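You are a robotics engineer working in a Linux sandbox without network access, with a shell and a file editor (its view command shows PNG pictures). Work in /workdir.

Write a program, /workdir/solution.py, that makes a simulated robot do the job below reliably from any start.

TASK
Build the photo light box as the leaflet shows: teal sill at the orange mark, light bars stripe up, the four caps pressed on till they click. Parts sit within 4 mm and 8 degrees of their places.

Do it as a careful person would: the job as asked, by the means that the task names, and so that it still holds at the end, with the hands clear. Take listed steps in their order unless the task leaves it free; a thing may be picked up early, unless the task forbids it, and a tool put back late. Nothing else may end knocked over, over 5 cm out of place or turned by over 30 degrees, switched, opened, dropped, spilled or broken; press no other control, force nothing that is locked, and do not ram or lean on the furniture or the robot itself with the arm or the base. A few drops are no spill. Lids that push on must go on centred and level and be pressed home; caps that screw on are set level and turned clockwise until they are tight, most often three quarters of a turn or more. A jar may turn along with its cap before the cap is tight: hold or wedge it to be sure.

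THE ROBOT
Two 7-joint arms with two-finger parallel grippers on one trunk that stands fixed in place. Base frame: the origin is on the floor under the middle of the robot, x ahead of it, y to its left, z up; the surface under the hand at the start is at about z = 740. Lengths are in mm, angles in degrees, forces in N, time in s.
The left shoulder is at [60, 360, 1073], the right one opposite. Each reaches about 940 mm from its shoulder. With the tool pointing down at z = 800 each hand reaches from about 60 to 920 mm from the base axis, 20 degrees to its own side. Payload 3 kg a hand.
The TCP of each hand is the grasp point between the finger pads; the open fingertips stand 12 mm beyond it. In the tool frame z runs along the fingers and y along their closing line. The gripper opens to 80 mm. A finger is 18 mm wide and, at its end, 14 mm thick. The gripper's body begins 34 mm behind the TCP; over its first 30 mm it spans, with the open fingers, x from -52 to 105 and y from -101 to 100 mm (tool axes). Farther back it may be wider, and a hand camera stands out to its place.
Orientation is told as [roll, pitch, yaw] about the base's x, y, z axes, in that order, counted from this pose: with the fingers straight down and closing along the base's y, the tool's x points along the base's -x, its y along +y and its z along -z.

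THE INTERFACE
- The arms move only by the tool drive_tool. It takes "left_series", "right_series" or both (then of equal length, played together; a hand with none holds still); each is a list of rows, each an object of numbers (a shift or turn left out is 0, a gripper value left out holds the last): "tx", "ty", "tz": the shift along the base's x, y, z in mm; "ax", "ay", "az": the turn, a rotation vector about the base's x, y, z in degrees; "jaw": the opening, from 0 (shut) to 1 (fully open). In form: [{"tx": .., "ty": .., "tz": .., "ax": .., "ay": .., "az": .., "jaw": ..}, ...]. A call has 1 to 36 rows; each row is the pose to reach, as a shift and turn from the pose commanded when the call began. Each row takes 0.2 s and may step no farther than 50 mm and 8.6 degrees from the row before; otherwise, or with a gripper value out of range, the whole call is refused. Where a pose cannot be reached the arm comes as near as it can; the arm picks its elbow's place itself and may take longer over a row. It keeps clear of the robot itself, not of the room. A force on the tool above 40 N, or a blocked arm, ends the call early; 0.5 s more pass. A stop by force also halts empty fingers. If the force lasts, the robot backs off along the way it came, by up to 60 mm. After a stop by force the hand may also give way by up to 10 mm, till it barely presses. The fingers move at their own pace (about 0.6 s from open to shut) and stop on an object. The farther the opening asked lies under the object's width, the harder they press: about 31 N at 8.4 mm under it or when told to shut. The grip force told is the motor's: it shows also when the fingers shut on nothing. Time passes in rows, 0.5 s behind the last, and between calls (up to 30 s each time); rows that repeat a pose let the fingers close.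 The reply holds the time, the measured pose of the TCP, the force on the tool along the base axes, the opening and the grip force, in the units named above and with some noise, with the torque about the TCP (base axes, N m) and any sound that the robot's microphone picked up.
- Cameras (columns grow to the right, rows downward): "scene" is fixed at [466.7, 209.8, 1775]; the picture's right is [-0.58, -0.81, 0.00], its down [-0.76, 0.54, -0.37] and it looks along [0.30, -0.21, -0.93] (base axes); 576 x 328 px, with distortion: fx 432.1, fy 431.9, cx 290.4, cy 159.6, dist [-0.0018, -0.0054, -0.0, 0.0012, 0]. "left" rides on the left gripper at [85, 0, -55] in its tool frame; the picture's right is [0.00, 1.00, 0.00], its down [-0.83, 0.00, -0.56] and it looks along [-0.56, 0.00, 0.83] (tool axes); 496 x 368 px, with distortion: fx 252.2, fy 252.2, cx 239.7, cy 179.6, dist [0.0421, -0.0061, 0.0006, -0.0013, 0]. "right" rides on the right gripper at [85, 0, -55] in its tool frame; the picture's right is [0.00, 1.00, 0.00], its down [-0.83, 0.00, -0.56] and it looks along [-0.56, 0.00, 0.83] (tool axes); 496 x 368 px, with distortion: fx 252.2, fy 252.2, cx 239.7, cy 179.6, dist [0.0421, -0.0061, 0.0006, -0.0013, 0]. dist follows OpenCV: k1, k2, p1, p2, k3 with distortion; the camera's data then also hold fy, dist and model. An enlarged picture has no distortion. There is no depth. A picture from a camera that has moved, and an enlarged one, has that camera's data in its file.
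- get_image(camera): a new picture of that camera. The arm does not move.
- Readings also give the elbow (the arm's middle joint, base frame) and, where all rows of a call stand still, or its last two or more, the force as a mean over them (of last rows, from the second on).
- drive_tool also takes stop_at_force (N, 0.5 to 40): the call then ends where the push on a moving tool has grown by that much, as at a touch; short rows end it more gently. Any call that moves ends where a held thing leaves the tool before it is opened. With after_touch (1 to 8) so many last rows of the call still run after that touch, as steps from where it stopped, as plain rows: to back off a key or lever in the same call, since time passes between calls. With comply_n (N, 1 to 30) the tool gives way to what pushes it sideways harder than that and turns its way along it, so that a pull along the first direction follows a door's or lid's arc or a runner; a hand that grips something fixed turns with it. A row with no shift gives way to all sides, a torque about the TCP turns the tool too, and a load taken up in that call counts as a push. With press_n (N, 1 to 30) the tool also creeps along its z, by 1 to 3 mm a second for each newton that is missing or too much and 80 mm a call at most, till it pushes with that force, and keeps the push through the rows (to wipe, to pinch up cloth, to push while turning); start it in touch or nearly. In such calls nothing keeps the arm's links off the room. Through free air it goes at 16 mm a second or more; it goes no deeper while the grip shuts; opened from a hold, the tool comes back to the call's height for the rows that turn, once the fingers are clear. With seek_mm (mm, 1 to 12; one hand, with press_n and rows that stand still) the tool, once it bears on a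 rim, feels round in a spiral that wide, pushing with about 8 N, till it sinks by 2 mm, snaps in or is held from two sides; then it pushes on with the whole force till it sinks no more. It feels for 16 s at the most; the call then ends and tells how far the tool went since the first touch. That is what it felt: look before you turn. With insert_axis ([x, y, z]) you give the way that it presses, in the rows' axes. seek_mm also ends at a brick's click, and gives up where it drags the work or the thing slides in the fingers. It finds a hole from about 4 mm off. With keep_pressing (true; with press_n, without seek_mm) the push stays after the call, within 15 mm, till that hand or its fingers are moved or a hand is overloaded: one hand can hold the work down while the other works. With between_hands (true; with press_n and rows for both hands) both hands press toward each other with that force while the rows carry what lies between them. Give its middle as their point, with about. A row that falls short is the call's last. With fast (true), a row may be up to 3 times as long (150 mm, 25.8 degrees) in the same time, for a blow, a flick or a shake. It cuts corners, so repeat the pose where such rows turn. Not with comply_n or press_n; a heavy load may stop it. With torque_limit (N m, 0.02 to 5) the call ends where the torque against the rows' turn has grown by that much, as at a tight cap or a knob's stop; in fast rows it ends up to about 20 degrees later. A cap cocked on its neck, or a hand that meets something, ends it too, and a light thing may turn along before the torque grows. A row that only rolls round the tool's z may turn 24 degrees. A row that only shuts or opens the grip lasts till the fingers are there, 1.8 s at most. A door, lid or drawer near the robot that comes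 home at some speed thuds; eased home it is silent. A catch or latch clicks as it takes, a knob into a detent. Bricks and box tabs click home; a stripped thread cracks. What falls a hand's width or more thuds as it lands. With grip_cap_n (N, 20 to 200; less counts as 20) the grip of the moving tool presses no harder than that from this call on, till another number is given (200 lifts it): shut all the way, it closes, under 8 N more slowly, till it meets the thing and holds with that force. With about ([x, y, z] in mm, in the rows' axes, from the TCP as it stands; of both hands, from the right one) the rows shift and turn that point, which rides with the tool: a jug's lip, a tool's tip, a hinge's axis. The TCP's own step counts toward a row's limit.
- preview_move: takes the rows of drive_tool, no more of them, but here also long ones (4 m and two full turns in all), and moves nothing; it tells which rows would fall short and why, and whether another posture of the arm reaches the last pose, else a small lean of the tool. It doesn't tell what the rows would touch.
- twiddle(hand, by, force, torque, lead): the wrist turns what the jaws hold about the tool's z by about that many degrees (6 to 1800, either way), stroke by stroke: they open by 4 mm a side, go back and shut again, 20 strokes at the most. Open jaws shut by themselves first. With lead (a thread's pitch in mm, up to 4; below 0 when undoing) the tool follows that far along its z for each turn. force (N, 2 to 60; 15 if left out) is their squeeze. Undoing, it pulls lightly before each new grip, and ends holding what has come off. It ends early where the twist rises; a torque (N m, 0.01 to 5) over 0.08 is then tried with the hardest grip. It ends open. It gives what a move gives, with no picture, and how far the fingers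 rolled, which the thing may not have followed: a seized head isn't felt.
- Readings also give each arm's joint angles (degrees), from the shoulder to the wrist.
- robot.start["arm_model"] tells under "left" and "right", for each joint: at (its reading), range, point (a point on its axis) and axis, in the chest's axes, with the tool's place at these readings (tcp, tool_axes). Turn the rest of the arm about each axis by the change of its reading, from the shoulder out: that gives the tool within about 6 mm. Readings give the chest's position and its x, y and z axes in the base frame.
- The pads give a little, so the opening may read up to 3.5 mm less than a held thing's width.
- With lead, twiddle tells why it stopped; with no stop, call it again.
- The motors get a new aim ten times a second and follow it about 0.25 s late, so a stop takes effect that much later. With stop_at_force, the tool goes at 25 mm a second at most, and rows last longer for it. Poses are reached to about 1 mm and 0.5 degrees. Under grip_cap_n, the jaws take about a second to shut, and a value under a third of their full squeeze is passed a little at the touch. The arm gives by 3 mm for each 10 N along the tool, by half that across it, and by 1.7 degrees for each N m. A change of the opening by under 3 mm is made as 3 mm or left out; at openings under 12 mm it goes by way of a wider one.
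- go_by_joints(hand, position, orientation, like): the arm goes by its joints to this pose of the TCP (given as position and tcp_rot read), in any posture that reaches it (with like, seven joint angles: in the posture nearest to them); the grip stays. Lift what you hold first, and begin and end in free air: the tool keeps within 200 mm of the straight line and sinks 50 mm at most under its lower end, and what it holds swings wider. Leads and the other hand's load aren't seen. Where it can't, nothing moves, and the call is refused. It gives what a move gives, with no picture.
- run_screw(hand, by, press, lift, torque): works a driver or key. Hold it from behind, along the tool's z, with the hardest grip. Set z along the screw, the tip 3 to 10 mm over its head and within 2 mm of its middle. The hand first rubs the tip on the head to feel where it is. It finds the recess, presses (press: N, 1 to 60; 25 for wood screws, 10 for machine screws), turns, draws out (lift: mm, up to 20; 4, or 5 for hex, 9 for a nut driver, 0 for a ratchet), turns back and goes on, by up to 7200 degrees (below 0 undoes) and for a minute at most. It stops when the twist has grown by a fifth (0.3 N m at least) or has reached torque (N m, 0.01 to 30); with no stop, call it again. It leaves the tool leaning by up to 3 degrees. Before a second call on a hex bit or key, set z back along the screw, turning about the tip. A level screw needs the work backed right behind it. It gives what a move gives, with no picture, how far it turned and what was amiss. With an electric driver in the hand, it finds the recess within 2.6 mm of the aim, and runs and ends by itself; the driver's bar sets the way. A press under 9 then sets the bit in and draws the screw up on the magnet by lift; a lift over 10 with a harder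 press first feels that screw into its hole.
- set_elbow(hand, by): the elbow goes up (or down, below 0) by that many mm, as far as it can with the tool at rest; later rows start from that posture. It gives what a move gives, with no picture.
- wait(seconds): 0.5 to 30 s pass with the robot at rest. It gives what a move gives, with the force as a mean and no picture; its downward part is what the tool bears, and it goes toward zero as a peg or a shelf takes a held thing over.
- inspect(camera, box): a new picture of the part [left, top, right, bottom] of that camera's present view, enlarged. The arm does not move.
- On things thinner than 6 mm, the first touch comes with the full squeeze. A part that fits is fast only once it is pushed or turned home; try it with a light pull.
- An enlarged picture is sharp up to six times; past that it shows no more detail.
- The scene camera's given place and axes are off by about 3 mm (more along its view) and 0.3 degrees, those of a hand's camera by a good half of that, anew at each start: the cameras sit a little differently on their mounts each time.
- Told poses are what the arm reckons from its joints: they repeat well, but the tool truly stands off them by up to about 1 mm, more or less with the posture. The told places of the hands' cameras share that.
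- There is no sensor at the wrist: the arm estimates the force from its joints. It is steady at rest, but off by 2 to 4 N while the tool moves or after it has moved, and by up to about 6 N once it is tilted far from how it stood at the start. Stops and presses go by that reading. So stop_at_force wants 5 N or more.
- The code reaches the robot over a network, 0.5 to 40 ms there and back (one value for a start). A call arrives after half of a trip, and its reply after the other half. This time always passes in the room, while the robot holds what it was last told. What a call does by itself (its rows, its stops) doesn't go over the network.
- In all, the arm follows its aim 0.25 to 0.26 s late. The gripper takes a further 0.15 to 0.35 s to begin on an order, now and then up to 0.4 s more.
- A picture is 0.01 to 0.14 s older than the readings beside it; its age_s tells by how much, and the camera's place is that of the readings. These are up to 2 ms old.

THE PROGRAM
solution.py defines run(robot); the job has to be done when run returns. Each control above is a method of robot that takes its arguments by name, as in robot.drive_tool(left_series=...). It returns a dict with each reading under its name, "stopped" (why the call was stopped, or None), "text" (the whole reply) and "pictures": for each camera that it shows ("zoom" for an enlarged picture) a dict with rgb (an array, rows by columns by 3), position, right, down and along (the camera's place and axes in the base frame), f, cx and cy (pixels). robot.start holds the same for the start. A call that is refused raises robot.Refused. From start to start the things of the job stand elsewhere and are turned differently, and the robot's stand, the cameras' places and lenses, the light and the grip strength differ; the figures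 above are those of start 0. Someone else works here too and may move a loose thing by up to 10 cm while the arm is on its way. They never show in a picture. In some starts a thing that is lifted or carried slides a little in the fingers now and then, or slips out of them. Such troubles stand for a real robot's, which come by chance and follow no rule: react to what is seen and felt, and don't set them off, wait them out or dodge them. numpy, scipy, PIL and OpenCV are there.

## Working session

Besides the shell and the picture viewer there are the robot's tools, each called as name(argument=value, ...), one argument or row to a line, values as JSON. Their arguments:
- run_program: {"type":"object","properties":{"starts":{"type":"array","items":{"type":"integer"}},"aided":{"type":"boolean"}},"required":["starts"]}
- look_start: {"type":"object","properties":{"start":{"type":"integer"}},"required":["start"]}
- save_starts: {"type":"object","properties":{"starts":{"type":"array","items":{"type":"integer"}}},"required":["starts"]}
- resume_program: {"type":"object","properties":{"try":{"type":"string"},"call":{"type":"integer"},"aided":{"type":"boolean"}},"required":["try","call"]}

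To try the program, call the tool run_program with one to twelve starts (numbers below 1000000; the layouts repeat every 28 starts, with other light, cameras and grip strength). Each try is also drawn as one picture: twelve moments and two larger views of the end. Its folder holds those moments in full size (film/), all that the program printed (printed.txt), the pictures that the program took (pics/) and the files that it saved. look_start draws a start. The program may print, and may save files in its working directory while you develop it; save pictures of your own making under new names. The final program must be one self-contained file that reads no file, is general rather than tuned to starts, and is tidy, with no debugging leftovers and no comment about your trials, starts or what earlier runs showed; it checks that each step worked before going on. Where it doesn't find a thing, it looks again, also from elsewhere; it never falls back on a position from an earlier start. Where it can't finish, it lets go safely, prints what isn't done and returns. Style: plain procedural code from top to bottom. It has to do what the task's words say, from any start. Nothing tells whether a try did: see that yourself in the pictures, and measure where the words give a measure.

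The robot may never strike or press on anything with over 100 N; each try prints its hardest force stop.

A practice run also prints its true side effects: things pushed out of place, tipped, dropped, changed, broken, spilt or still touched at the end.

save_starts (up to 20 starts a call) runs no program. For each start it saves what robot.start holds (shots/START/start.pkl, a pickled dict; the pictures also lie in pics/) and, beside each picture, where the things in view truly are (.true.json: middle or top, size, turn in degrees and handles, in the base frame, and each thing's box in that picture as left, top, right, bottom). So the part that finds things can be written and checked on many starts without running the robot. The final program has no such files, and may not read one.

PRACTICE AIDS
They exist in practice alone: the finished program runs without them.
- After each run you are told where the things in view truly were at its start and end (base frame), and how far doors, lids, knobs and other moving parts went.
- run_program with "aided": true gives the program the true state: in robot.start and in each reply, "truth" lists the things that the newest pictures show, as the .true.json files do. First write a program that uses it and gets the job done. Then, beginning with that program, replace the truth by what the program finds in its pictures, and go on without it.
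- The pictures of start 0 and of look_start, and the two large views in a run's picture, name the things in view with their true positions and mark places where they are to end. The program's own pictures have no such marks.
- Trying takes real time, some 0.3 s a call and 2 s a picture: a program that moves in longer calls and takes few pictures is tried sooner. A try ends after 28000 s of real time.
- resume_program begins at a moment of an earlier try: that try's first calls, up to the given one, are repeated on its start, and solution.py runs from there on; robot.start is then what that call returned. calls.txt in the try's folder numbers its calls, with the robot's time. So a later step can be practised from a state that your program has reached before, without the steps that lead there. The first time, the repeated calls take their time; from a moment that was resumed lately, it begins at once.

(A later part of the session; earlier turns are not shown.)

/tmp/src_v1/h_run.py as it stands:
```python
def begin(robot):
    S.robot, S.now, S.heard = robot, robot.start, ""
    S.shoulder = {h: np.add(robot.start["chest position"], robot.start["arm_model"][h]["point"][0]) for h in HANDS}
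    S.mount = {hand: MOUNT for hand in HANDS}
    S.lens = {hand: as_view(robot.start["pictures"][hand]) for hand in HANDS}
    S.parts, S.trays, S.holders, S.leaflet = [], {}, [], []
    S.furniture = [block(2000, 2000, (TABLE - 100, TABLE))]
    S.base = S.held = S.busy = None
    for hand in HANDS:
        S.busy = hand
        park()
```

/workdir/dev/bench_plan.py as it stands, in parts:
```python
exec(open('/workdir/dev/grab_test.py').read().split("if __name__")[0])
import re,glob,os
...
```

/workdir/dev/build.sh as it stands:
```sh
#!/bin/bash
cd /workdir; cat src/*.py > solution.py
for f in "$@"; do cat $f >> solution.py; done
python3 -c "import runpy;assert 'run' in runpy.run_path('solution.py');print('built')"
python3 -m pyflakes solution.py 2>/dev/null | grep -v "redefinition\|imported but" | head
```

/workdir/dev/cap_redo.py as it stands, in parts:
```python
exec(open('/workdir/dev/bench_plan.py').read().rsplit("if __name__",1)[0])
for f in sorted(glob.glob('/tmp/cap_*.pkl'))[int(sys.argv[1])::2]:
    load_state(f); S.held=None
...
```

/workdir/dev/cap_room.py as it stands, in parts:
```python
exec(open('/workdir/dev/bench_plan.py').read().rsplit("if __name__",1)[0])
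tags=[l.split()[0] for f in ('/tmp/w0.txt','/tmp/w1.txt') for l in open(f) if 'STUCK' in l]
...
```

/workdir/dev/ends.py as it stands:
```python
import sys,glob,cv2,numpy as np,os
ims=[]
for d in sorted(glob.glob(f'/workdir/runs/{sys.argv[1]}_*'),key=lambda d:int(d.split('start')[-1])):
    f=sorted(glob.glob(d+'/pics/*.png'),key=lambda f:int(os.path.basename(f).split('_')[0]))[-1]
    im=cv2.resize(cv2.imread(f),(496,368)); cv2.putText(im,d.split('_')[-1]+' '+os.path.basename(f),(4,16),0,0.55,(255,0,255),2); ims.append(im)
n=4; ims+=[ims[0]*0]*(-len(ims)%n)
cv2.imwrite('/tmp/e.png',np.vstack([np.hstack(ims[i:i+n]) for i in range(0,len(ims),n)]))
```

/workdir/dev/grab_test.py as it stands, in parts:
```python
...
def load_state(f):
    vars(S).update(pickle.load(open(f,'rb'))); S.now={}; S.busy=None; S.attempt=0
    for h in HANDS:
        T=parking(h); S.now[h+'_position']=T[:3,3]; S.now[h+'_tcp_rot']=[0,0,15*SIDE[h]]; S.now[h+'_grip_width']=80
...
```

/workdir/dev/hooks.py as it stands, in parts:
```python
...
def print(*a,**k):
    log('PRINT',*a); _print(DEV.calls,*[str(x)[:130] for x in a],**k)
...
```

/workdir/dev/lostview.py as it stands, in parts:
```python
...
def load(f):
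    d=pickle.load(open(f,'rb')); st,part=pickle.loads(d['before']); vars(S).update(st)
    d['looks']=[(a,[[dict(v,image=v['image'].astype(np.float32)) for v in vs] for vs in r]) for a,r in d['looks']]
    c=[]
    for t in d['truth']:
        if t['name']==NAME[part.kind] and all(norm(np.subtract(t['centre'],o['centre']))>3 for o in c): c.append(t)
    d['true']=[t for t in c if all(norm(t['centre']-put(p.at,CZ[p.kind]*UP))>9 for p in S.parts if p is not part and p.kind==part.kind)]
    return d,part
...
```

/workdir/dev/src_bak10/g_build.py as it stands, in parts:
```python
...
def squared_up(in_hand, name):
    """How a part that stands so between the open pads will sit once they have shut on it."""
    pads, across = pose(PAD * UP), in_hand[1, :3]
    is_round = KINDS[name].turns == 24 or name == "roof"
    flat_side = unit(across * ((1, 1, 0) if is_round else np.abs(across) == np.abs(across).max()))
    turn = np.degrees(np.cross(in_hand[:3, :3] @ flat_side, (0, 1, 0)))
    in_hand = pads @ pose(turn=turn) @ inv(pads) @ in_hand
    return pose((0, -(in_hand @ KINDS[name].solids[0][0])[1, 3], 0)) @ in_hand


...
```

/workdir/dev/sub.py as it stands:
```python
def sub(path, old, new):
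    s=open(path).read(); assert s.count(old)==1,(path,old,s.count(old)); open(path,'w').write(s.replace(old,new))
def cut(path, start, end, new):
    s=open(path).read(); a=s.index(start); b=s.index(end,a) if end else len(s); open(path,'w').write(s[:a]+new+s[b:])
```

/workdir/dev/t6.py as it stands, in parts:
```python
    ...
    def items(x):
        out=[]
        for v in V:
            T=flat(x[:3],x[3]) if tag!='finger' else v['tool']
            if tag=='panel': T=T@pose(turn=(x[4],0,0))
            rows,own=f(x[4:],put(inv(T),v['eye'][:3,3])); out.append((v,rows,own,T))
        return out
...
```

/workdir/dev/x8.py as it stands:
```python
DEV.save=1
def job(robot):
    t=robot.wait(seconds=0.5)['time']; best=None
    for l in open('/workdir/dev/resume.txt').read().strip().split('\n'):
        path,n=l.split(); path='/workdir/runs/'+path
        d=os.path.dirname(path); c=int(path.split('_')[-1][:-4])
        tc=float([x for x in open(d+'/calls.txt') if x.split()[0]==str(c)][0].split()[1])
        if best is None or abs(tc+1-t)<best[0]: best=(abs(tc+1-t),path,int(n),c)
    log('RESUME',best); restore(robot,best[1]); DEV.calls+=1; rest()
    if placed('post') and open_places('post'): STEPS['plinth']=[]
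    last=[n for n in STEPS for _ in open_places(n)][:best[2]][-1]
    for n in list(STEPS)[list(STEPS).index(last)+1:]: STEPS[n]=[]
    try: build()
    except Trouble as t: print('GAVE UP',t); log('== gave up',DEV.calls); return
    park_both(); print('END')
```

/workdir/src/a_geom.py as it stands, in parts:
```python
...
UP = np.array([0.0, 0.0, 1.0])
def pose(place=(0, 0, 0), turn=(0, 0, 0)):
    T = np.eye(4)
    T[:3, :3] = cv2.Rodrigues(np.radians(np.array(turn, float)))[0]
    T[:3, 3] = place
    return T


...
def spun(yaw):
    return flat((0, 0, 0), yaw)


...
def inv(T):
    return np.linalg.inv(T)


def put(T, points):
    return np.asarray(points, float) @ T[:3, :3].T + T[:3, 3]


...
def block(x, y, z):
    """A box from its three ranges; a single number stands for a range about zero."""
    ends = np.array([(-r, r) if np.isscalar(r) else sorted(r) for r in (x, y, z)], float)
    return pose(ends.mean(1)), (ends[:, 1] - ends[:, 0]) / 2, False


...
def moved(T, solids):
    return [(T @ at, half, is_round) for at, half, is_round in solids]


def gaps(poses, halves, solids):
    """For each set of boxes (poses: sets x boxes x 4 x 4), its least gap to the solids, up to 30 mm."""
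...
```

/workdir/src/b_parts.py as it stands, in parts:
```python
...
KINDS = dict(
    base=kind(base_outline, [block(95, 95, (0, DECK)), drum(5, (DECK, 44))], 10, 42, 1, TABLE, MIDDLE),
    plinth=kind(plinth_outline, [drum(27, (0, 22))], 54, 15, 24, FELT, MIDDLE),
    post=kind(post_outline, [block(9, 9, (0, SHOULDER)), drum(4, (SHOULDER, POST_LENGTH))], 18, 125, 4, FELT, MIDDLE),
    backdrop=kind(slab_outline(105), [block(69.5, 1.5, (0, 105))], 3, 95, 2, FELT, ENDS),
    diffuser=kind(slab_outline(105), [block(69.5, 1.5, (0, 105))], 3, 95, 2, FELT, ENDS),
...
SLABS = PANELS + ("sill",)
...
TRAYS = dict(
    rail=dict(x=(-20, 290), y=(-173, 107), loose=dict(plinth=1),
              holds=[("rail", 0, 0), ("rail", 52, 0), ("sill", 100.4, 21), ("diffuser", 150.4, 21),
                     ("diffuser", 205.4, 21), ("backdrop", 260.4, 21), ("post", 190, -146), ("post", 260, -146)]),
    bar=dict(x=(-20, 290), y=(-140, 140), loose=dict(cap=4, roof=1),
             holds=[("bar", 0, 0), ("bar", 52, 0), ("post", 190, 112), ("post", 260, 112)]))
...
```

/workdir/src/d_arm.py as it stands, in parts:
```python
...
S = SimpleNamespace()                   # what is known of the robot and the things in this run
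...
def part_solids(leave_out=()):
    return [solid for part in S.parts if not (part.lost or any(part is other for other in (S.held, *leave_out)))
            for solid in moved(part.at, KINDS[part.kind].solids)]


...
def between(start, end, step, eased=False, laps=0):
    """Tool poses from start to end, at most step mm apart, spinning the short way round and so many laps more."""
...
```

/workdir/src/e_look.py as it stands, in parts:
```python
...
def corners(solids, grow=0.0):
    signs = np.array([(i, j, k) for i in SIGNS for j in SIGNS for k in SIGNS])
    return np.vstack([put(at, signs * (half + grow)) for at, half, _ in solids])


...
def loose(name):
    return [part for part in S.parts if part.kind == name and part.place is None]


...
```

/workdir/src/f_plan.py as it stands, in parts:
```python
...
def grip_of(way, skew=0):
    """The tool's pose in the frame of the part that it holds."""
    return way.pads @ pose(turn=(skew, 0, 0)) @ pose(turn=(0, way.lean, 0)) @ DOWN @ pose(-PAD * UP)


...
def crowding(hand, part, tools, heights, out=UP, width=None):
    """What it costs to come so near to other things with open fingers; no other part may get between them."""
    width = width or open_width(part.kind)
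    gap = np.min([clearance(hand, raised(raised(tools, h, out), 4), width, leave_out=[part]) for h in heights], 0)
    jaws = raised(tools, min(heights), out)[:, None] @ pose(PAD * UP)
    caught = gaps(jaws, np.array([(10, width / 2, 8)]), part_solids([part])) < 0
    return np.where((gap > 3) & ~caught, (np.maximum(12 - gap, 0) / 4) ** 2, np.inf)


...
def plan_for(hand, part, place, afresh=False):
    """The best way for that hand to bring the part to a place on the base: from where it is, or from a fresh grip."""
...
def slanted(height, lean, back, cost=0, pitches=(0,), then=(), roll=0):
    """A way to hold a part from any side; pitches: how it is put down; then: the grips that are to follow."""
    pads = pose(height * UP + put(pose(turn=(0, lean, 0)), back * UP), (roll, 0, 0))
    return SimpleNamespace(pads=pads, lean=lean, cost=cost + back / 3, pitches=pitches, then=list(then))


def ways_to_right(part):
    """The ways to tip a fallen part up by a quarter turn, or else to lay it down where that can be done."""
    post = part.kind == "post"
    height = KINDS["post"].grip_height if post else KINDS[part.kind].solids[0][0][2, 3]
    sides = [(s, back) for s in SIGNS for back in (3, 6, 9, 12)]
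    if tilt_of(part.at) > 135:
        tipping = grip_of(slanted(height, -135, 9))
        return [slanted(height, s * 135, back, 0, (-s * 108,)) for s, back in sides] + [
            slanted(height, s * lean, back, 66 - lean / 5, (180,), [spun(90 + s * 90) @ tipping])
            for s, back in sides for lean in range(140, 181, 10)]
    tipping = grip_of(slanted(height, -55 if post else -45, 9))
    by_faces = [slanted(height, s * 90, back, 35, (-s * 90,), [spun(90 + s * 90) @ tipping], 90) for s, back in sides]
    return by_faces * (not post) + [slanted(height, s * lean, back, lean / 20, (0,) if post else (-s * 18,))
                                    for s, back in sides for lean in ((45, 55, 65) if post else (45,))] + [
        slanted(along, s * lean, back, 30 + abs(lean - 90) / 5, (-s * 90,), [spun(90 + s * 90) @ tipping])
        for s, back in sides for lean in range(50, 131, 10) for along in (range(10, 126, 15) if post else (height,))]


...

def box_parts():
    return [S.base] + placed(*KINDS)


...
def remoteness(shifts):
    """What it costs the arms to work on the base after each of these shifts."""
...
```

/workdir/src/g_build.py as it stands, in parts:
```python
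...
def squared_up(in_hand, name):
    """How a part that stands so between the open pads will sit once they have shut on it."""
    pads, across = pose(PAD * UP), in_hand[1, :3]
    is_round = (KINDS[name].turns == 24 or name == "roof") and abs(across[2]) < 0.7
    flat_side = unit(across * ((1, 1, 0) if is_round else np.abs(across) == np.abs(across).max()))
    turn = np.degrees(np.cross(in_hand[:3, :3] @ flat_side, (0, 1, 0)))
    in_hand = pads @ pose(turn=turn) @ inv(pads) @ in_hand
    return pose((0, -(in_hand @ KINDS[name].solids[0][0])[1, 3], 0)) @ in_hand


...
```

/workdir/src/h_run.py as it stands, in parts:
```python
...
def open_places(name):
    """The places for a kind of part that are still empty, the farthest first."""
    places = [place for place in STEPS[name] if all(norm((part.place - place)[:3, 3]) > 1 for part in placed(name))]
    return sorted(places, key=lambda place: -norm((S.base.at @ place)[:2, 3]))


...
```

```bash
cd /workdir && sed -n 255,290p src/e_look.py; cat > dev/cap_room2.py <<'E'
exec(open('/workdir/dev/bench_plan.py').read().rsplit("if __name__",1)[0])
seen=set()
for f in sorted(glob.glob('/tmp/cap_*.pkl')):
    r=f[9:].split('.')[0]
    if r in seen: continue
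    seen.add(r); load_state(f)
    al=put(inv(S.bench)@S.base.at,corners([block(95,95,0)]))
    g=[gaps((pose(16*UP)@S.base.at)[None,None],np.array([[95.,95,16]]),moved(t,[block(TRAYS[n]['x'],TRAYS[n]['y'],(-8,20))]))[0] for n,t in S.trays.items()]
    e=[put(inv(S.bench)@t,corners([block(TRAYS[n]['x'],TRAYS[n]['y'],0)]))[:,1] for n,t in S.trays.items()]
    print(r,'base',S.base.at[:2,3].round(),'front room',round(al[:,0].min()-S.front),'front x',put(S.bench,(S.front,al[:,1].mean(),0))[0].round(),'lat',al[:,1].min().round(),al[:,1].max().round(),[(x.min().round(),x.max().round()) for x in e],np.round(g),'rem',remoteness(np.zeros((1,3))).round())
E
python3 dev/cap_room2.py | sed 's/np.float64//g'
```

```text
def survey():
    """Finds the base and the two trays, and from them where the leaflet stands."""
    for bearing in (20, -20, 50, -50, 0, 35, -35, 70, -70):
        hand = overlook(put(flat((0, 0, TABLE), bearing), (760, 0, 0)), 25 * S.attempt)
        view = picture(hand, S.parts)
        for name in TRAYS:
            tray = None if name in S.trays else find_tray(hand, view, name)
            if tray is not None:
                S.trays[name] = tray
        for at in sightings(hand, view, "base")[:1] if S.base is None else ():
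            S.base = add_part("base", at)
        if S.base and len(S.trays) == 2:
            break
    else:
        raise Trouble("the base and the two trays were not all found")
    forward = unit(sum(tray[:3, 0] for tray in S.trays.values()))
    S.bench = flat((0, 0, TABLE), np.degrees(np.arctan2(forward[1], forward[0])))
    rims = put(inv(S.bench), corners([solid for name, tray in S.trays.items() for solid in moved(
        tray, [block(TRAYS[name]["x"], TRAYS[name]["y"], 0)])]))
    S.front, S.back = rims[:, 0].min(), rims[:, 0].max()
    for edge, s in zip((rims[:, 1].min(), rims[:, 1].max()), SIGNS):       # what stands beside the trays is unknown
        S.furniture += moved(S.bench, [block((S.front, S.back), (edge + 170 * s, edge + 400 * s), (0, 290))])
    leaflet = S.bench @ pose((S.back + 10, 0, 0), (0, 28, 0))
    S.furniture += moved(leaflet, [block((0, 100), 900, (0, 340))])
    S.leaflet = moved(leaflet, [block((50, 100), 900, (0, 340))])
    S.hands = [hand for hand in HANDS if norm((S.base.at[:3, 3] - S.shoulder[hand])[:2]) < 900
               or any(hand == nearest_hand(tray_middle(name)) for name in TRAYS)]


def take_stock(name):
    """Looks at a tray once more, for its exact place and for the parts that lie loose on it."""
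    wanted = TRAYS[name]["loose"]
    for turn in (0, 90, 45):
        hand = overlook(tray_middle(name), turn)
234 base [648.   2.] front room -22 front x 556.0 lat -96.0 134.0 [((185.0), (489.0)), ((-411.0), (-106.0))] [30. 22.] rem [0.]
235 base [655. -92.] front room -24 front x 576.0 lat -170.0 37.0 [((38.0), (330.0)), ((-535.0), (-241.0))] [ 7. 30.] rem [6547.]
236 base [652.   1.] front room -7 front x 549.0 lat -80.0 139.0 [((201.0), (513.0)), ((-404.0), (-92.0))] [30. 30.] rem [23.]
237 base [639. -80.] front room -22 front x 549.0 lat -202.0 20.0 [((22.0), (308.0)), ((-538.0), (-250.0))] [ 9. 30.] rem [2736.]
239 base [657. -67.] front room -11 front x 558.0 lat -144.0 76.0 [((88.0), (381.0)), ((-471.0), (-175.0))] [18. 30.] rem [3837.]
240 base [648. -90.] front room -23 front x 559.0 lat -165.0 59.0 [((46.0), (343.0)), ((-518.0), (-219.0))] [ 4. 30.] rem [5052.]
241 base [657. -77.] front room -17 front x 564.0 lat -195.0 24.0 [((35.0), (328.0)), ((-539.0), (-245.0))] [17. 30.] rem [4932.]
242 base [681.  16.] front room -20 front x 600.0 lat -113.0 88.0 [((99.0), (390.0)), ((-456.0), (-163.0))] [17. 30.] rem [2035.]
243 base [658. -27.] front room -21 front x 572.0 lat -132.0 82.0 [((92.0), (373.0)), ((-455.0), (-174.0))] [11. 30.] rem [1050.]
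```

```bash
cd /workdir && cp -r src dev/src_room && cp dev/src_bak10/g_build.py dev/src_bak10/h_run.py src/ && python3 - <<'E'
exec(open('dev/sub.py').read())
sub('src/g_build.py','''    is_round = KINDS[name].turns == 24 or name == "roof"
''','''    is_round = (KINDS[name].turns == 24 or name == "roof") and abs(across[2]) < 0.7
''')
cut('src/f_plan.py','\ndef box_parts():',None,'')
sub('src/f_plan.py','''    tipping = grip_of(slanted(height, -55 if post else -45, 9))
    by_faces = [slanted(height, s * 90, back, 35, (-s * 90,), [spun(90 + s * 90) @ tipping], 90) for s, back in sides]
    return by_faces * (not post) + [slanted(height, s * lean, back, lean / 20, (0,) if post else (-s * 18,))
                                    for s, back in sides for lean in ((45, 55, 65) if post else (45,))] + [
        slanted(along, s * lean, back, 30 + abs(lean - 90) / 5, (-s * 90,), [spun(90 + s * 90) @ tipping])
        for s, back in sides for lean in range(50, 131, 10) for along in (range(10, 126, 15) if post else (height,))]
''','''    tipping = grip_of(slanted(height, -55 if post else -45, 9))
    holds = [(along, lean, 0) for lean in range(50, 131, 10) for along in (range(10, 126, 15) if post else (height,))]
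    return [slanted(height, s * lean, back, lean / 20, (0,) if post else (-s * 18,))
            for s, back in sides for lean in ((45, 55, 65) if post else (45,))] + [
        slanted(along, s * lean, back, 30 + abs(lean - 90) / 5, (-s * 90,), [spun(90 + s * 90) @ tipping], roll)
        for s, back in sides for along, lean, roll in holds + [(height, 90, 90)] * (not post)]
''')
E
diff -r dev/src_bak10 src; grep -n "cap" runs/064_start1014/log.txt | grep "checkpoint\|PLAN"; sed -n '640,730p' runs/063_start1014/calls.txt | awk '{printf "%s:%s:%s ",$1,$2,$3}'; cat runs/063_start1014/printed.txt
```

```text
diff -r dev/src_bak10/d_arm.py src/d_arm.py
54c54
<     return 2 * half[np.abs(in_hand[1, :3]).argmax()] if part.kind in SLABS + BEAMS else KINDS[part.kind].width
---
>     return 2 * half[np.abs(in_hand[1, :3]).argmax()] if part.kind != "roof" else KINDS["roof"].width
diff -r dev/src_bak10/f_plan.py src/f_plan.py
153c153
< def slanted(height, lean, back, cost=0, pitches=(0,), then=()):
---
> def slanted(height, lean, back, cost=0, pitches=(0,), then=(), roll=0):
155,156c155,156
<     return SimpleNamespace(pads=pose(height * UP + put(pose(turn=(0, lean, 0)), back * UP)), lean=lean,
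<                            cost=cost + back / 3, pitches=pitches, then=list(then))
---
>     pads = pose(height * UP + put(pose(turn=(0, lean, 0)), back * UP), (roll, 0, 0))
>     return SimpleNamespace(pads=pads, lean=lean, cost=cost + back / 3, pitches=pitches, then=list(then))
165,167c165,170
<         ways = [slanted(height, s * 135, back, 0, (-s * 108,)) for s, back in sides]
<         return ways + [slanted(height, 180, 3, 30, (180,), [grip_of(slanted(height, -135, 9))])]
<     tipping = slanted(height, -55 if post else -45, 9)
---
>         tipping = grip_of(slanted(height, -135, 9))
>         return [slanted(height, s * 135, back, 0, (-s * 108,)) for s, back in sides] + [
>             slanted(height, s * lean, back, 66 - lean / 5, (180,), [spun(90 + s * 90) @ tipping])
>             for s, back in sides for lean in range(140, 181, 10)]
>     tipping = grip_of(slanted(height, -55 if post else -45, 9))
>     holds = [(along, lean, 0) for lean in range(50, 131, 10) for along in (range(10, 126, 15) if post else (height,))]
170,171c173,174
<         slanted(along, s * lean, back, 30 + abs(lean - 90) / 5, (-s * 90,), [spun(90 + s * 90) @ grip_of(tipping)])
<         for s, back in sides for lean in range(50, 131, 10) for along in (range(10, 126, 15) if post else (height,))]
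---
>         slanted(along, s * lean, back, 30 + abs(lean - 90) / 5, (-s * 90,), [spun(90 + s * 90) @ tipping], roll)
>         for s, back in sides for along, lean, roll in holds + [(height, 90, 90)] * (not post)]
246c249
<                           ([part for part in parts if part.kind == "post"],
---
>                           ([part for part in parts if part.kind in ("post", "cap")],
diff -r dev/src_bak10/g_build.py src/g_build.py
86c86
<     is_round = KINDS[name].turns == 24 or name == "roof"
---
>     is_round = (KINDS[name].turns == 24 or name == "roof") and abs(across[2]) < 0.7
274:PLAN cap right 9.1 -20 [ 0.    0.   12.72] 0 0
288:== checkpoint cap call 669 t 816.2
289:PLAN cap right 6.3 0 [ 0.  0. 10.] 0 0
303:== checkpoint cap call 703 t 854.2
304:PLAN cap right 6.7 10 [ 0.    0.   11.52] 0 0
320:== checkpoint cap call 737 t 893.5
321:PLAN cap right 7.0 0 [ 0.  0. 10.] 0 0
335:== checkpoint cap call 770 t 931.2
640:778.8:s 641:778.8:s 642:780.5:s 643:782.6:s 644:782.6:s 645:783.1:s 646:787.2:s 647:788.2:s 648:788.3:s 649:788.4:s 650:790.0:s 651:791.0:s 652:791.0:s 653:791.2:s 654:792.8:s 655:792.8:s 656:794.4:s 657:795.3:s 658:796.2:s 659:797.1:s 660:798.1:s 661:799.0:s 662:803.1:s 663:804.0:s 664:804.9:s 665:805.9:s 666:806.8:s 667:807.7:s 668:808.6:s 669:809.6:s 670:811.7:s 671:813.4:s 672:814.4:s 673:814.4:s 674:815.9:s 675:815.9:s 676:820.0:s 677:820.0:s 678:820.2:s 679:821.1:s 680:822.3:s 681:823.2:s 682:824.1:s 683:825.6:s 684:825.7:s 685:827.2:s 686:829.3:s 687:829.3:s 688:829.8:s 689:836.7:s 690:837.8:s 691:837.8:s 692:837.9:s 693:839.2:s 694:840.2:s 695:840.3:s 696:840.5:s 697:841.8:s 698:841.8:s 699:843.4:s 700:847.0:s 701:847.9:s 702:848.8:s 703:849.7:s 704:850.7:s 705:852.4:s 706:853.9:s 707:855.0:s 708:855.0:s 709:856.2:s 710:856.2:s 711:860.8:s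 712:860.8:s 713:860.9:s 714:862.2:s 715:863.4:s 716:865.1:s 717:865.1:s 718:866.8:s 719:868.9:s 720:868.9:s 721:869.4:s 722:872.6:s 723:874.6:s 724:876.0:s 725:880.1:s 726:880.1:s 727:881.6:s 728:883.0:s 729:884.0:s 730:884.0:s Trying again: the base is not where it was.
Trying again: the cap slipped out of the fingers.
Stopped, as no hand can get at the cap. Not yet in place: cap, roof.
```

```bash
cd /workdir && grep -c . runs/063_start1014/calls.txt; sed -n '605,660p' runs/063_start1014/calls.txt | awk '{printf "%s:%s:%s ",$1,$2,$4}'; python3 - <<'E'
import pickle,numpy as np
d=pickle.load(open('runs/064_start1014/state_703.pkl','rb'))
print(d['base'].at[:3,3]); 
for p in d['parts']:
    if p.kind=='cap': print(p.at[:3,3].round(),p.place is not None)
d['base'].lost=True
pickle.dump(d,open('runs/063_start1014/state_724.pkl','wb'))
E
echo "063_start1014/state_724.pkl 3" > dev/resume.txt; dev/build.sh dev/hooks.py dev/x8.py
```

```text
850
605:736.2:inspect 606:737.9:drive_tool 607:740.0:drive_tool 608:740.0:inspect 609:740.5:preview_move 610:747.6:drive_tool 611:748.6:wait 612:748.6:inspect 613:748.8:preview_move 614:750.1:drive_tool 615:751.1:wait 616:751.1:inspect 617:751.3:preview_move 618:752.7:drive_tool 619:752.7:inspect 620:754.3:drive_tool 621:755.2:drive_tool 622:756.1:drive_tool 623:759.6:drive_tool 624:760.6:drive_tool 625:761.5:drive_tool 626:762.4:drive_tool 627:763.4:drive_tool 628:765.5:drive_tool 629:767.1:drive_tool 630:768.1:wait 631:768.1:inspect 632:769.5:drive_tool 633:769.6:preview_move 634:773.9:drive_tool 635:773.9:inspect 636:774.1:preview_move 637:775.0:drive_tool 638:776.1:drive_tool 639:777.1:drive_tool 640:778.8:drive_tool 641:778.8:inspect 642:780.5:drive_tool 643:782.6:drive_tool 644:782.6:inspect 645:783.1:preview_move 646:787.2:drive_tool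 647:788.2:wait 648:788.3:inspect 649:788.4:preview_move 650:790.0:drive_tool 651:791.0:wait 652:791.0:inspect 653:791.2:preview_move 654:792.8:drive_tool 655:792.8:inspect 656:794.4:drive_tool 657:795.3:drive_tool 658:796.2:drive_tool 659:797.1:drive_tool 660:798.1:drive_tool [ 6.96610738e+02 -3.91512049e-01  7.39694432e+02]
[758. -87. 896.] True
[ 747. -250.  748.] False
[ 792. -197.  748.] False
[783.  61. 895.] True
built
```

resume_program(
  try="063_start1014",
  call=724,
  aided=true,
)

```text
start 1014: the program ran to its end; ended at 6714 s after 3843 calls; force stops 0; side effects: none; picture: runs/066_start1014/film.png
truly, at the start (base frame, mm): light box base middle [745.0, -36.0, 762.0], turned 82.0 degrees; show plinth middle [746.0, 156.0, 759.0], turned -93.0 degrees; grooved post middle [895.0, 136.0, 827.0], turned -93.0 degrees; grooved post middle [905.0, -198.0, 827.0], turned -90.0 degrees; grooved post middle [825.0, 140.0, 827.0], turned -93.0 degrees; grooved post middle [835.0, -198.0, 827.0], turned -90.0 degrees; backdrop panel middle [906.0, 303.0, 800.0], turned -93.0 degrees; diffuser panel middle [852.0, 306.0, 800.0], turned -93.0 degrees; diffuser panel middle [797.0, 309.0, 800.0], turned -93.0 degrees; front sill middle [745.0, 312.0, 762.0], turned -93.0 degrees; side rail middle [695.0, 294.0, 760.0], turned -93.0 degrees; light bar middle [697.0, -310.0, 761.0], turned -90.0 degrees; side rail middle [643.0, 296.0, 760.0], turned -93.0 degrees; light bar middle [645.0, -310.0, 761.0], turned -90.0 degrees; diffuser roof middle [862.0, -355.0, 761.0], turned -90.0 degrees; corner cap middle [792.0, -197.0, 755.0], turned 179.0 degrees
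truly, at the end (base frame, mm): light box base middle [697.0, -2.0, 762.0], turned 80.0 degrees; show plinth middle [697.0, -3.0, 783.0], turned -118.0 degrees; grooved post middle [610.0, -63.0, 825.0], turned -100.0 degrees; grooved post middle [636.0, 84.0, 826.0], turned -10.0 degrees; grooved post middle [784.0, 59.0, 826.0], turned -100.0 degrees; grooved post middle [758.0, -89.0, 825.0], turned -100.0 degrees; backdrop panel middle [623.0, 10.0, 824.0], turned -100.0 degrees; diffuser panel middle [684.0, -76.0, 824.0], turned -10.0 degrees; diffuser panel middle [711.0, 71.0, 824.0], turned -10.0 degrees; front sill middle [770.0, -16.0, 786.0], turned 80.0 degrees; side rail middle [684.0, -76.0, 882.0], turned -9.0 degrees; light bar middle [623.0, 11.0, 891.0], turned -100.0 degrees; side rail middle [710.0, 72.0, 882.0], turned -10.0 degrees; light bar middle [771.0, -15.0, 891.0], turned -100.0 degrees; diffuser roof middle [862.0, -356.0, 761.0], turned -90.0 degrees; corner cap middle [648.0, -407.0, 755.0], turned 141.0 degrees
756 Trying again: the cap is not where it was.
850 Trying again: the cap is not where it was.
1252 Trying again: the cap does not come to lie so that it can be put in.
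1292 Trying again: the cap is not where it was.
1780 Trying again: the cap does not come to lie so that it can be put in.
2182 Trying again: the cap does not come to lie so that it can be put in.
2581 Trying again: the cap does not come to lie so that it can be put in.
2983 Trying again: the cap does not come to lie so that it can be put in.
3376 Trying again: the cap does not come to lie so that it can be put in.
3776 Trying again: the cap does not come to lie so that it can be put in.
4171 Trying again: the cap does not come to lie so that it can be put in.
4567 Trying again: the cap does not come to lie so that it can be put in.
4567 GAVE UP the cap does not come to lie so that it can be put in
```

```bash
cd /workdir && grep -v "^  fit\|checkpoint\|PREVIEW" runs/066_start1014/log.txt | cut -c1-170 | head -60; python3 dev/ends.py 066
```

```text
RESUME (0.0, '/workdir/runs/063_start1014/state_724.pkl', 3, 724)
SHIFT cap right 7.3 0 [ 0.  0. 10.] 0 0
PRINT Trying again: the cap is not where it was.
FOUND cap [ 742.06 -150.95  749.29] tilt 90 31s ('err', array([-0.94, -0.95,  0.29]), 90)
SHIFT cap right 39.1 90 [12.  0.  7.] 0 0
FOUND cap [ 712.23 -208.9   758.07] tilt 88 33s ('err', array([-0.77,  0.1 ,  1.07]), 90)
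SHIFT cap right 8.0 -45 [-8.49  0.   15.49] 0 0
PRINT Trying again: the cap is not where it was.
FOUND cap [ 713.94 -197.34  758.46] tilt 89 35s ('err', array([-1.06, -0.34,  1.46]), 90)
SHIFT cap right 36.7 90 [6. 0. 7.] 0 0
  STOP 899 stopped in row 19 (right hand): the force on the tool changed by as much as was asked
FOUND cap [ 647.24 -406.53  757.22] tilt 91 34s ('err', array([-0.76, -0.53,  0.22]), 90)
SHIFT cap right 9.6 -45 [-6.36  0.   13.36] 0 0
  STOP 950 stopped in row 19 (right hand): the force on the tool changed by as much as was asked
FOUND cap [ 643.04 -406.05  755.67] tilt 1 34s ('err', array([-0.96, -0.05,  0.67]), 0)
SHIFT cap right 7.3 0 [ 0.  0. 10.] 0 0
  STOP 1000 stopped in row 19 (right hand): the force on the tool changed by as much as was asked
FOUND cap [ 647.04 -405.33  755.46] tilt 1 33s ('err', array([-0.96,  0.67,  0.46]), 0)
SHIFT cap right 7.2 0 [ 0.  0. 10.] 0 0
  STOP 1048 stopped in row 19 (right hand): the force on the tool changed by as much as was asked
FOUND cap [ 647.55 -406.13  755.63] tilt 1 32s ('err', array([-0.45, -0.13,  0.63]), 0)
SHIFT cap right 7.1 0 [ 0.  0. 10.] 0 0
  STOP 1099 stopped in row 19 (right hand): the force on the tool changed by as much as was asked
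FOUND cap [ 646.73 -406.41  755.15] tilt 1 34s ('err', array([-0.27, -0.41,  0.15]), 0)
SHIFT cap right 7.7 0 [ 0.  0. 10.] 0 0
  STOP 1148 stopped in row 19 (right hand): the force on the tool changed by as much as was asked
FOUND cap [ 646.46 -406.48  755.87] tilt 1 30s ('err', array([-0.54, -0.48,  0.87]), 0)
SHIFT cap right 6.9 0 [ 0.  0. 10.] 0 0
  STOP 1200 stopped in row 19 (right hand): the force on the tool changed by as much as was asked
FOUND cap [ 646.82 -405.94  755.57] tilt 1 31s ('err', array([-0.18,  0.06,  0.57]), 0)
SHIFT cap right 7.1 0 [ 0.  0. 10.] 0 0
  STOP 1250 stopped in row 19 (right hand): the force on the tool changed by as much as was asked
PRINT Trying again: the cap does not come to lie so that it can be put in.
FOUND cap [ 646.26 -406.61  755.17] tilt 1 33s ('err', array([-0.74,  0.39,  0.17]), 0)
SHIFT cap right 7.4 0 [ 0.  0. 10.] 0 0
PRINT Trying again: the cap is not where it was.
FOUND cap [785.01  60.61 774.19] tilt 49 106s ('err', array([138.01, 467.61,  19.19]), 0)
SHIFT cap right 8.2 10 [ 0.    0.   11.52] 0 0
  STOP 1432 stopped in row 20 (right hand): the force on the tool changed by as much as was asked
FOUND cap [ 647.38 -406.2   755.88] tilt 2 36s ('err', array([-0.62, -0.2 ,  0.88]), 0)
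SHIFT cap right 8.0 10 [ 0.    0.   11.52] 0 0
  STOP 1482 stopped in row 20 (right hand): the force on the tool changed by as much as was asked
FOUND cap [ 646.79 -405.33  756.05] tilt 1 36s ('err', array([-0.21, -0.33,  1.05]), 0)
SHIFT cap right 7.7 0 [ 0.  0. 10.] 0 0
  STOP 1530 stopped in row 20 (right hand): the force on the tool changed by as much as was asked
FOUND cap [ 646.03 -405.6   755.26] tilt 1 38s ('err', array([0.03, 0.4 , 0.26]), 0)
SHIFT cap right 8.1 0 [ 0.  0. 10.] 0 0
  STOP 1578 stopped in row 19 (right hand): the force on the tool changed by as much as was asked
FOUND cap [ 646.22 -406.35  755.66] tilt 1 39s ('err', array([-0.78, -0.35,  0.66]), 0)
SHIFT cap right 7.9 0 [ 0.  0. 10.] 0 0
  STOP 1629 stopped in row 20 (right hand): the force on the tool changed by as much as was asked
FOUND cap [ 647.19 -406.01  755.89] tilt 1 37s ('err', array([-0.81, -0.01,  0.89]), 0)
SHIFT cap right 7.8 0 [ 0.  0. 10.] 0 0
  STOP 1679 stopped in row 20 (right hand): the force on the tool changed by as much as was asked
FOUND cap [ 646.17 -406.17  755.56] tilt 1 36s ('err', array([-0.83, -0.17,  0.56]), 0)
SHIFT cap right 8.1 0 [ 0.  0. 10.] 0 0
  STOP 1727 stopped in row 20 (right hand): the force on the tool changed by as much as was asked
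FOUND cap [ 646.47 -406.34  755.74] tilt 1 35s ('err', array([-0.53, -0.34,  0.74]), 0)
SHIFT cap right 7.8 0 [ 0.  0. 10.] 0 0
  STOP 1778 stopped in row 20 (right hand): the force on the tool changed by as much as was asked
```

View /workdir/runs/066_start1014/film.png

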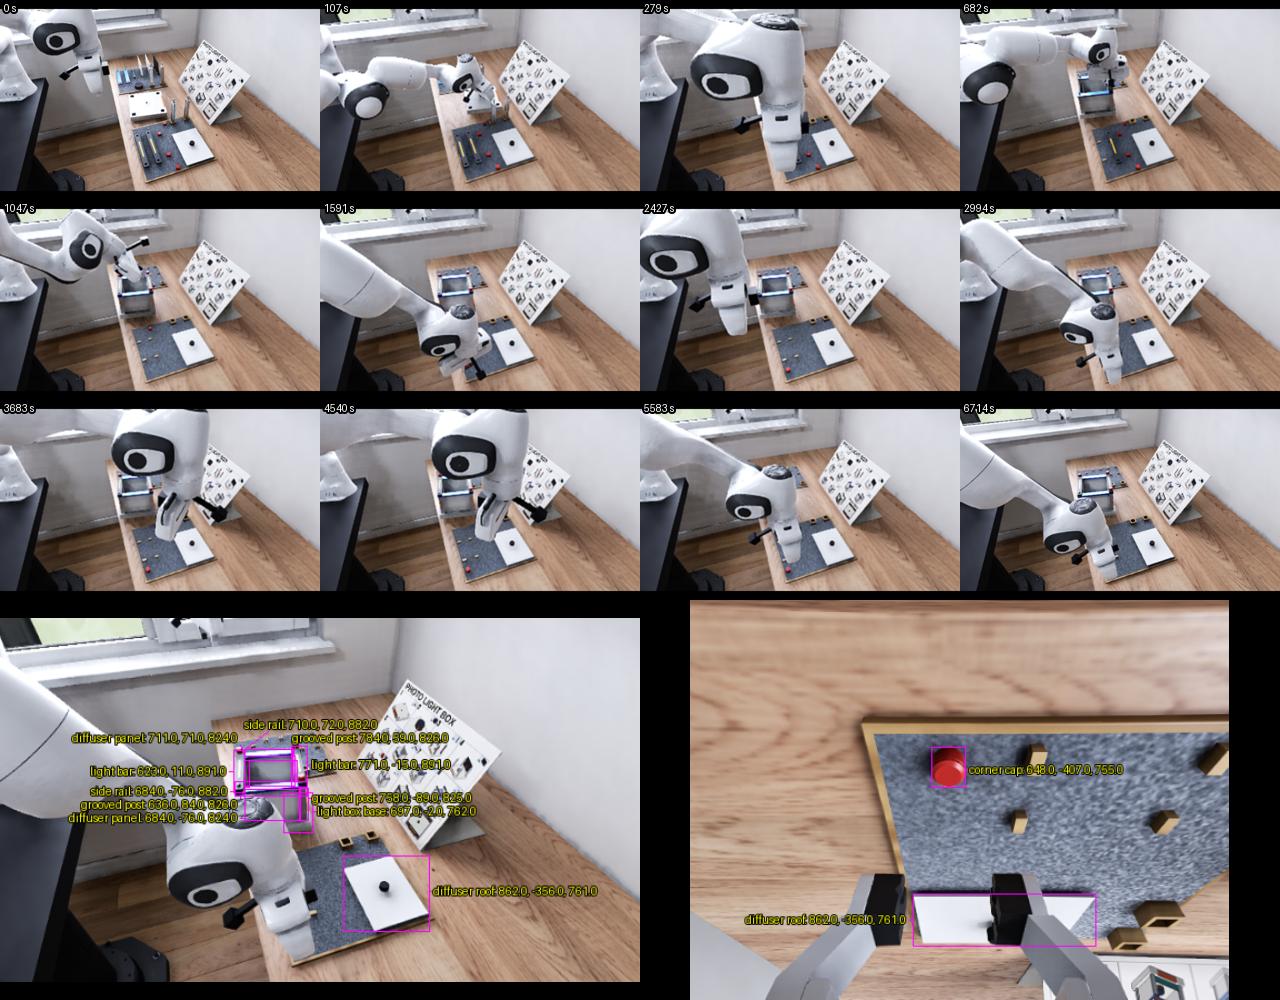

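```bash
cd /workdir && cat > /tmp/t.py <<'E'
exec(open('/workdir/dev/bench_plan.py').read().rsplit("if __name__",1)[0])
load_state('/workdir/runs/064_start1014/state_703.pkl'); S.held=None
print([round(plan_for('right',p,open_places('cap')[0]).cost,1) for p in loose('cap')])
E
dev/build.sh; python3 /tmp/t.py; python3 - <<'E'
exec(open('dev/sub.py').read())
sub('src/f_plan.py','''with open fingers; no other part may get between them."""''','''with open fingers; with a plate, nothing else may get between."""''')
sub('src/f_plan.py','''part_solids([part])) < 0
''','''part_solids([part]) * (part.kind in SLABS)) < 0
''')
E
dev/build.sh; python3 /tmp/t.py; grep -n "^  fit" runs/066_start1014/log.txt | sed -n 1,22p | cut -c1-150; dev/build.sh dev/hooks.py dev/x8.py
```

```text
built
[np.float64(inf), np.float64(inf)]
built
[np.float64(6.7), np.float64(7.0)]
2:  fit1 sightings sup 0.26 at [ 714.83 -233.24  740.27] d [ 0.01 -3.47  0.27] [0. 0. 1.]
3:  fit2 sightings sup 0.22 at [ 529.47 -197.44  740.43] d [-5.5  -2.68  0.43] [-0.   -0.    1.78]
4:  fit3 sightings sup 0.17 at [ 959.1  -398.63  739.53] d [ 7.69 -6.82 -0.47] [ 0.   -0.    2.83]
5:  fit4 sightings sup 0.14 at [516.93 188.14 740.87] d [ 8.28 -7.3   0.87] [0.   0.   1.37]
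6:  fit5 sightings sup 0.19 at [501.95 -17.95 739.38] d [-1.16 -4.54 -0.62] [0.   0.   0.99]
7:  fit6 sightings sup 0.10 at [ 642.03 -110.28  740.57] d [ 0.84 -7.6   0.57] [ 0.    0.   -4.17]
8:  fit7 sightings sup 0.06 at [ 432.78 -114.79  740.02] d [-6.72 -2.56  0.02] [ 0.   -0.   -2.42]
9:  fit8 sightings sup 0.43 at [ 679.55 -266.96  739.61] d [-6.41  6.87 -0.39] [-0.   0.  -1.8]
10:  fit9 sightings sup 0.14 at [675.02 -85.71 740.49] d [-8.25 -8.32  0.49] [ 0.   -0.   -4.08]
11:  fit10 sightings sup 0.18 at [871.54 -34.7  740.47] d [-8.9   5.14  0.47] [-0.    0.   -4.38]
12:  fit11 sightings sup 0.77 at [696.98  -3.38 740.5 ] d [ 2.09 -3.19  0.5 ] [ 0.   -0.    1.11]
13:  fit12 sightings sup 0.09 at [453.41  67.02 739.93] d [ 8.06 -1.   -0.07] [-0.    0.    1.71]
14:  fit13 sightings sup 0.13 at [ 390.44 -132.14  739.78] d [ 1.79 -2.97 -0.22] [-0.   -0.    0.82]
16:  fit14 measure sup 0.12 at [ 742.63 -246.68  747.76] d [-3.89  3.69 -0.03] [0. 0. 0.]
22:  fit15 measure sup 0.70 at [ 735.94 -151.6   750.2 ] d [ 0.78 -0.53  0.86] [ 0.7  -0.67  0.  ]
23:  fit16 measure sup 0.64 at [ 735.93 -151.16  749.16] d [-1.04  0.4   0.02] [0.13 0.04 0.  ]
24:  fit17 measure sup 0.66 at [ 735.92 -151.31  749.87] d [-0.44  0.01  0.  ] [0.08 0.01 0.  ]
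25:  fit18 measure_in_hand sup 0.70 at [ 735.5  -151.09  779.18] d [ 0.11 -0.17 -0.13] [0.03 0.08 0.02]
26:  fit19 measure_in_hand sup 0.85 at [ 735.97 -151.29  777.18] d [0.28 0.02 0.27] [-0.04  3.65  0.01]
27:  fit20 measure_in_hand sup 0.65 at [ 736.29 -151.32  771.08] d [ 0.15 -0.02  0.59] [0.  3.5 0. ]
32:  fit21 measure sup 0.78 at [ 719.17 -209.53  758.86] d [-1.27  0.22  0.08] [ 1.14 -1.15 -0.  ]
33:  fit22 measure sup 0.60 at [ 719.62 -209.69  757.26] d [ 1.55  0.14 -0.56] [ 0.01 -0.15 -0.  ]
built
```

resume_program(
  try="063_start1014",
  call=724,
  aided=true,
)

```text
start 1014: the program ran to its end; ended at 1440 s after 435 calls; force stops 8, the hardest at 64 N; side effects: lightbox cap2 on the floor; lightbox cap0 is still touched; lightbox post1 is still touched; picture: runs/067_start1014/film.png
truly, at the start (base frame, mm): light box base middle [745.0, -36.0, 762.0], turned 82.0 degrees; show plinth middle [746.0, 156.0, 759.0], turned -93.0 degrees; grooved post middle [895.0, 136.0, 827.0], turned -93.0 degrees; grooved post middle [905.0, -198.0, 827.0], turned -90.0 degrees; grooved post middle [825.0, 140.0, 827.0], turned -93.0 degrees; grooved post middle [835.0, -198.0, 827.0], turned -90.0 degrees; backdrop panel middle [906.0, 303.0, 800.0], turned -93.0 degrees; diffuser panel middle [852.0, 306.0, 800.0], turned -93.0 degrees; diffuser panel middle [797.0, 309.0, 800.0], turned -93.0 degrees; front sill middle [745.0, 312.0, 762.0], turned -93.0 degrees; side rail middle [695.0, 294.0, 760.0], turned -93.0 degrees; light bar middle [697.0, -310.0, 761.0], turned -90.0 degrees; side rail middle [643.0, 296.0, 760.0], turned -93.0 degrees; light bar middle [645.0, -310.0, 761.0], turned -90.0 degrees; diffuser roof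 middle [862.0, -355.0, 761.0], turned -90.0 degrees; corner cap middle [792.0, -197.0, 755.0], turned 179.0 degrees
truly, at the end (base frame, mm): light box base middle [697.0, -2.0, 762.0], turned 80.0 degrees; grooved post middle [610.0, -63.0, 826.0], turned -100.0 degrees; grooved post middle [636.0, 84.0, 825.0], turned -10.0 degrees; grooved post middle [758.0, -90.0, 826.0], turned -100.0 degrees; backdrop panel middle [623.0, 10.0, 824.0], turned -100.0 degrees; diffuser panel middle [684.0, -76.0, 824.0], turned -10.0 degrees; diffuser panel middle [710.0, 71.0, 824.0], turned -10.0 degrees; side rail middle [684.0, -77.0, 882.0], turned -10.0 degrees; light bar middle [623.0, 10.0, 891.0], turned -100.0 degrees; side rail middle [710.0, 71.0, 882.0], turned -10.0 degrees; light bar middle [770.0, -16.0, 891.0], turned -100.0 degrees; diffuser roof middle [862.0, -355.0, 761.0], turned -90.0 degrees; corner cap middle [636.0, 140.0, 866.0], turned -80.0 degrees; corner cap middle [757.0, -90.0, 903.0], turned -54.0 degrees; corner cap middle [589.0, 264.0, 7.0], turned 79.0 degrees; corner cap middle [783.0, 58.0, 905.0], turned -165.0 degrees
751 Trying again: the cap is not where it was.
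843 Trying again: the cap is not where it was.
960 Trying again: the right arm was stopped while lining up.
978 Trying again: the right arm was stopped while lining up.
995 Trying again: the right arm was stopped while lining up.
1012 Trying again: the right arm was stopped while lining up.
1079 Trying again: the right arm was stopped while lining up.
1099 Trying again: the right arm was stopped while lining up.
1125 Trying again: the cap did not go in.
1151 Trying again: the cap did not go in.
1155 Trying again: the right arm was stopped: stopped in row 29 (right hand): the force on the tool passed its limit at 40 N (the readi
1159 Trying again: the right arm was stopped: stopped in row 31 (right hand): the force on the tool passed its limit at 64 N (the readi
1159 GAVE UP the right arm was stopped: stopped in row 31 (right hand): the force on the tool passed its limit at 64 N (the readings are from a
```

```bash
cd /workdir && grep -v "^  fit\|checkpoint\|PREVIEW\|lowered" runs/067_start1014/log.txt | cut -c1-130 | head -40; cat dev/x7.py; cat dev/x13.py; cat dev/sum.sh
```

```text
RESUME (0.0, '/workdir/runs/063_start1014/state_724.pkl', 3, 724)
PLAN cap right 6.7 10 [ 0.    0.   11.52] 0 0
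PRINT Trying again: the cap is not where it was.
FOUND cap [ 741.92 -150.4   750.12] tilt 89 29s ('err', array([-1.08, -0.4 ,  1.12]), 90)
SHIFT cap right 39.4 -90 [-9.  0.  7.] 0 0
  STOP 799 stopped in row 20 (right hand): the force on the tool changed by as much as was asked
FOUND cap [ 647.34 -403.46  757.15] tilt 90 31s ('err', array([-0.66, -0.46,  0.15]), 90)
SHIFT cap right 8.3 -45 [-8.49  0.   15.49] 0 0
PRINT Trying again: the cap is not where it was.
FOUND cap [ 618.35 -518.8   749.28] tilt 91 29s ('err', array([-0.65, -0.8 ,  0.28]), 90)
SHIFT cap right 9.7 -45 [-6.36  0.   13.36] 0 0
  STOP 895 stopped in row 20 (right hand): the force on the tool changed by as much as was asked
FOUND cap [ 644.83 -427.75  754.92] tilt 2 30s ('err', array([-0.17,  0.25, -0.08]), 0)
PLAN cap right 7.5 10 [ 0.    0.   11.52] 0 0
  STOP 960 stopped in row 2 (right hand): the force on the tool passed its limit at 42 N (the readings are from after the stop)
PRINT Trying again: the right arm was stopped while lining up.
  STOP 978 stopped in row 2 (right hand): the force on the tool passed its limit at 41 N (the readings are from after the stop)
PRINT Trying again: the right arm was stopped while lining up.
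  STOP 995 stopped in row 2 (right hand): the force on the tool passed its limit at 45 N (the readings are from after the stop)
PRINT Trying again: the right arm was stopped while lining up.
  STOP 1012 stopped in row 2 (right hand): the force on the tool passed its limit at 48 N (the readings are from after the stop)
PRINT Trying again: the right arm was stopped while lining up.
  STOP 1017 stopped in row 20 (right hand): the force on the tool changed by as much as was asked
FOUND cap [ 647.09 -428.35  755.59] tilt 1 30s ('err', array([-0.91,  0.65,  0.59]), 0)
PLAN cap right 7.2 0 [ 0.  0. 10.] 0 0
  STOP 1079 stopped in row 2 (right hand): the force on the tool passed its limit at 42 N (the readings are from after the stop)
PRINT Trying again: the right arm was stopped while lining up.
  STOP 1099 stopped in row 2 (right hand): the force on the tool passed its limit at 42 N (the readings are from after the stop)
PRINT Trying again: the right arm was stopped while lining up.
  TEXT 1101 heard: pop, pop
  TEXT 1108 heard: thud, thud
  STOP 1114 stopped in row 15 (right hand): the force on the tool changed by as much as was asked
   MISS 1124
PRINT Trying again: the cap did not go in.
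  STOP 1141 stopped in row 15 (right hand): the force on the tool changed by as much as was asked
   MISS 1150
PRINT Trying again: the cap did not go in.
  STOP 1155 stopped in row 29 (right hand): the force on the tool passed its limit at 40 N (the readings are from after the stop)
PRINT Trying again: the right arm was stopped: stopped in row 29 (right hand): the force on the tool passed its limit at 40 N (the
  STOP 1159 stopped in row 31 (right hand): the force on the tool passed its limit at 64 N (the readings are from after the stop)
DEV.save=2
DEV.odds=dict(post=0.25,backdrop=0.7,diffuser=0.5); DEV.rows=(2,14); [STEPS.update({n:[]}) for n in ('sill','rail','bar','cap','roof')]
#!/bin/bash
for d in /workdir/runs/$1_*; do echo "== $(basename $d)"; grep -E "PRINT|MISS|FOUND|FORCED|SHIFT|DRAG|GRAB|SALVAGED|HANDOVER|handed|took|Traceback|Error|passed its limit" $d/log.txt | sed -e 's/PRINT //' -e 's/Trying again: //' -e 's/array//g' | grep -v "slipped out" | cut -c1-150 | uniq -c | sed 's/^ *1 //'; done
```

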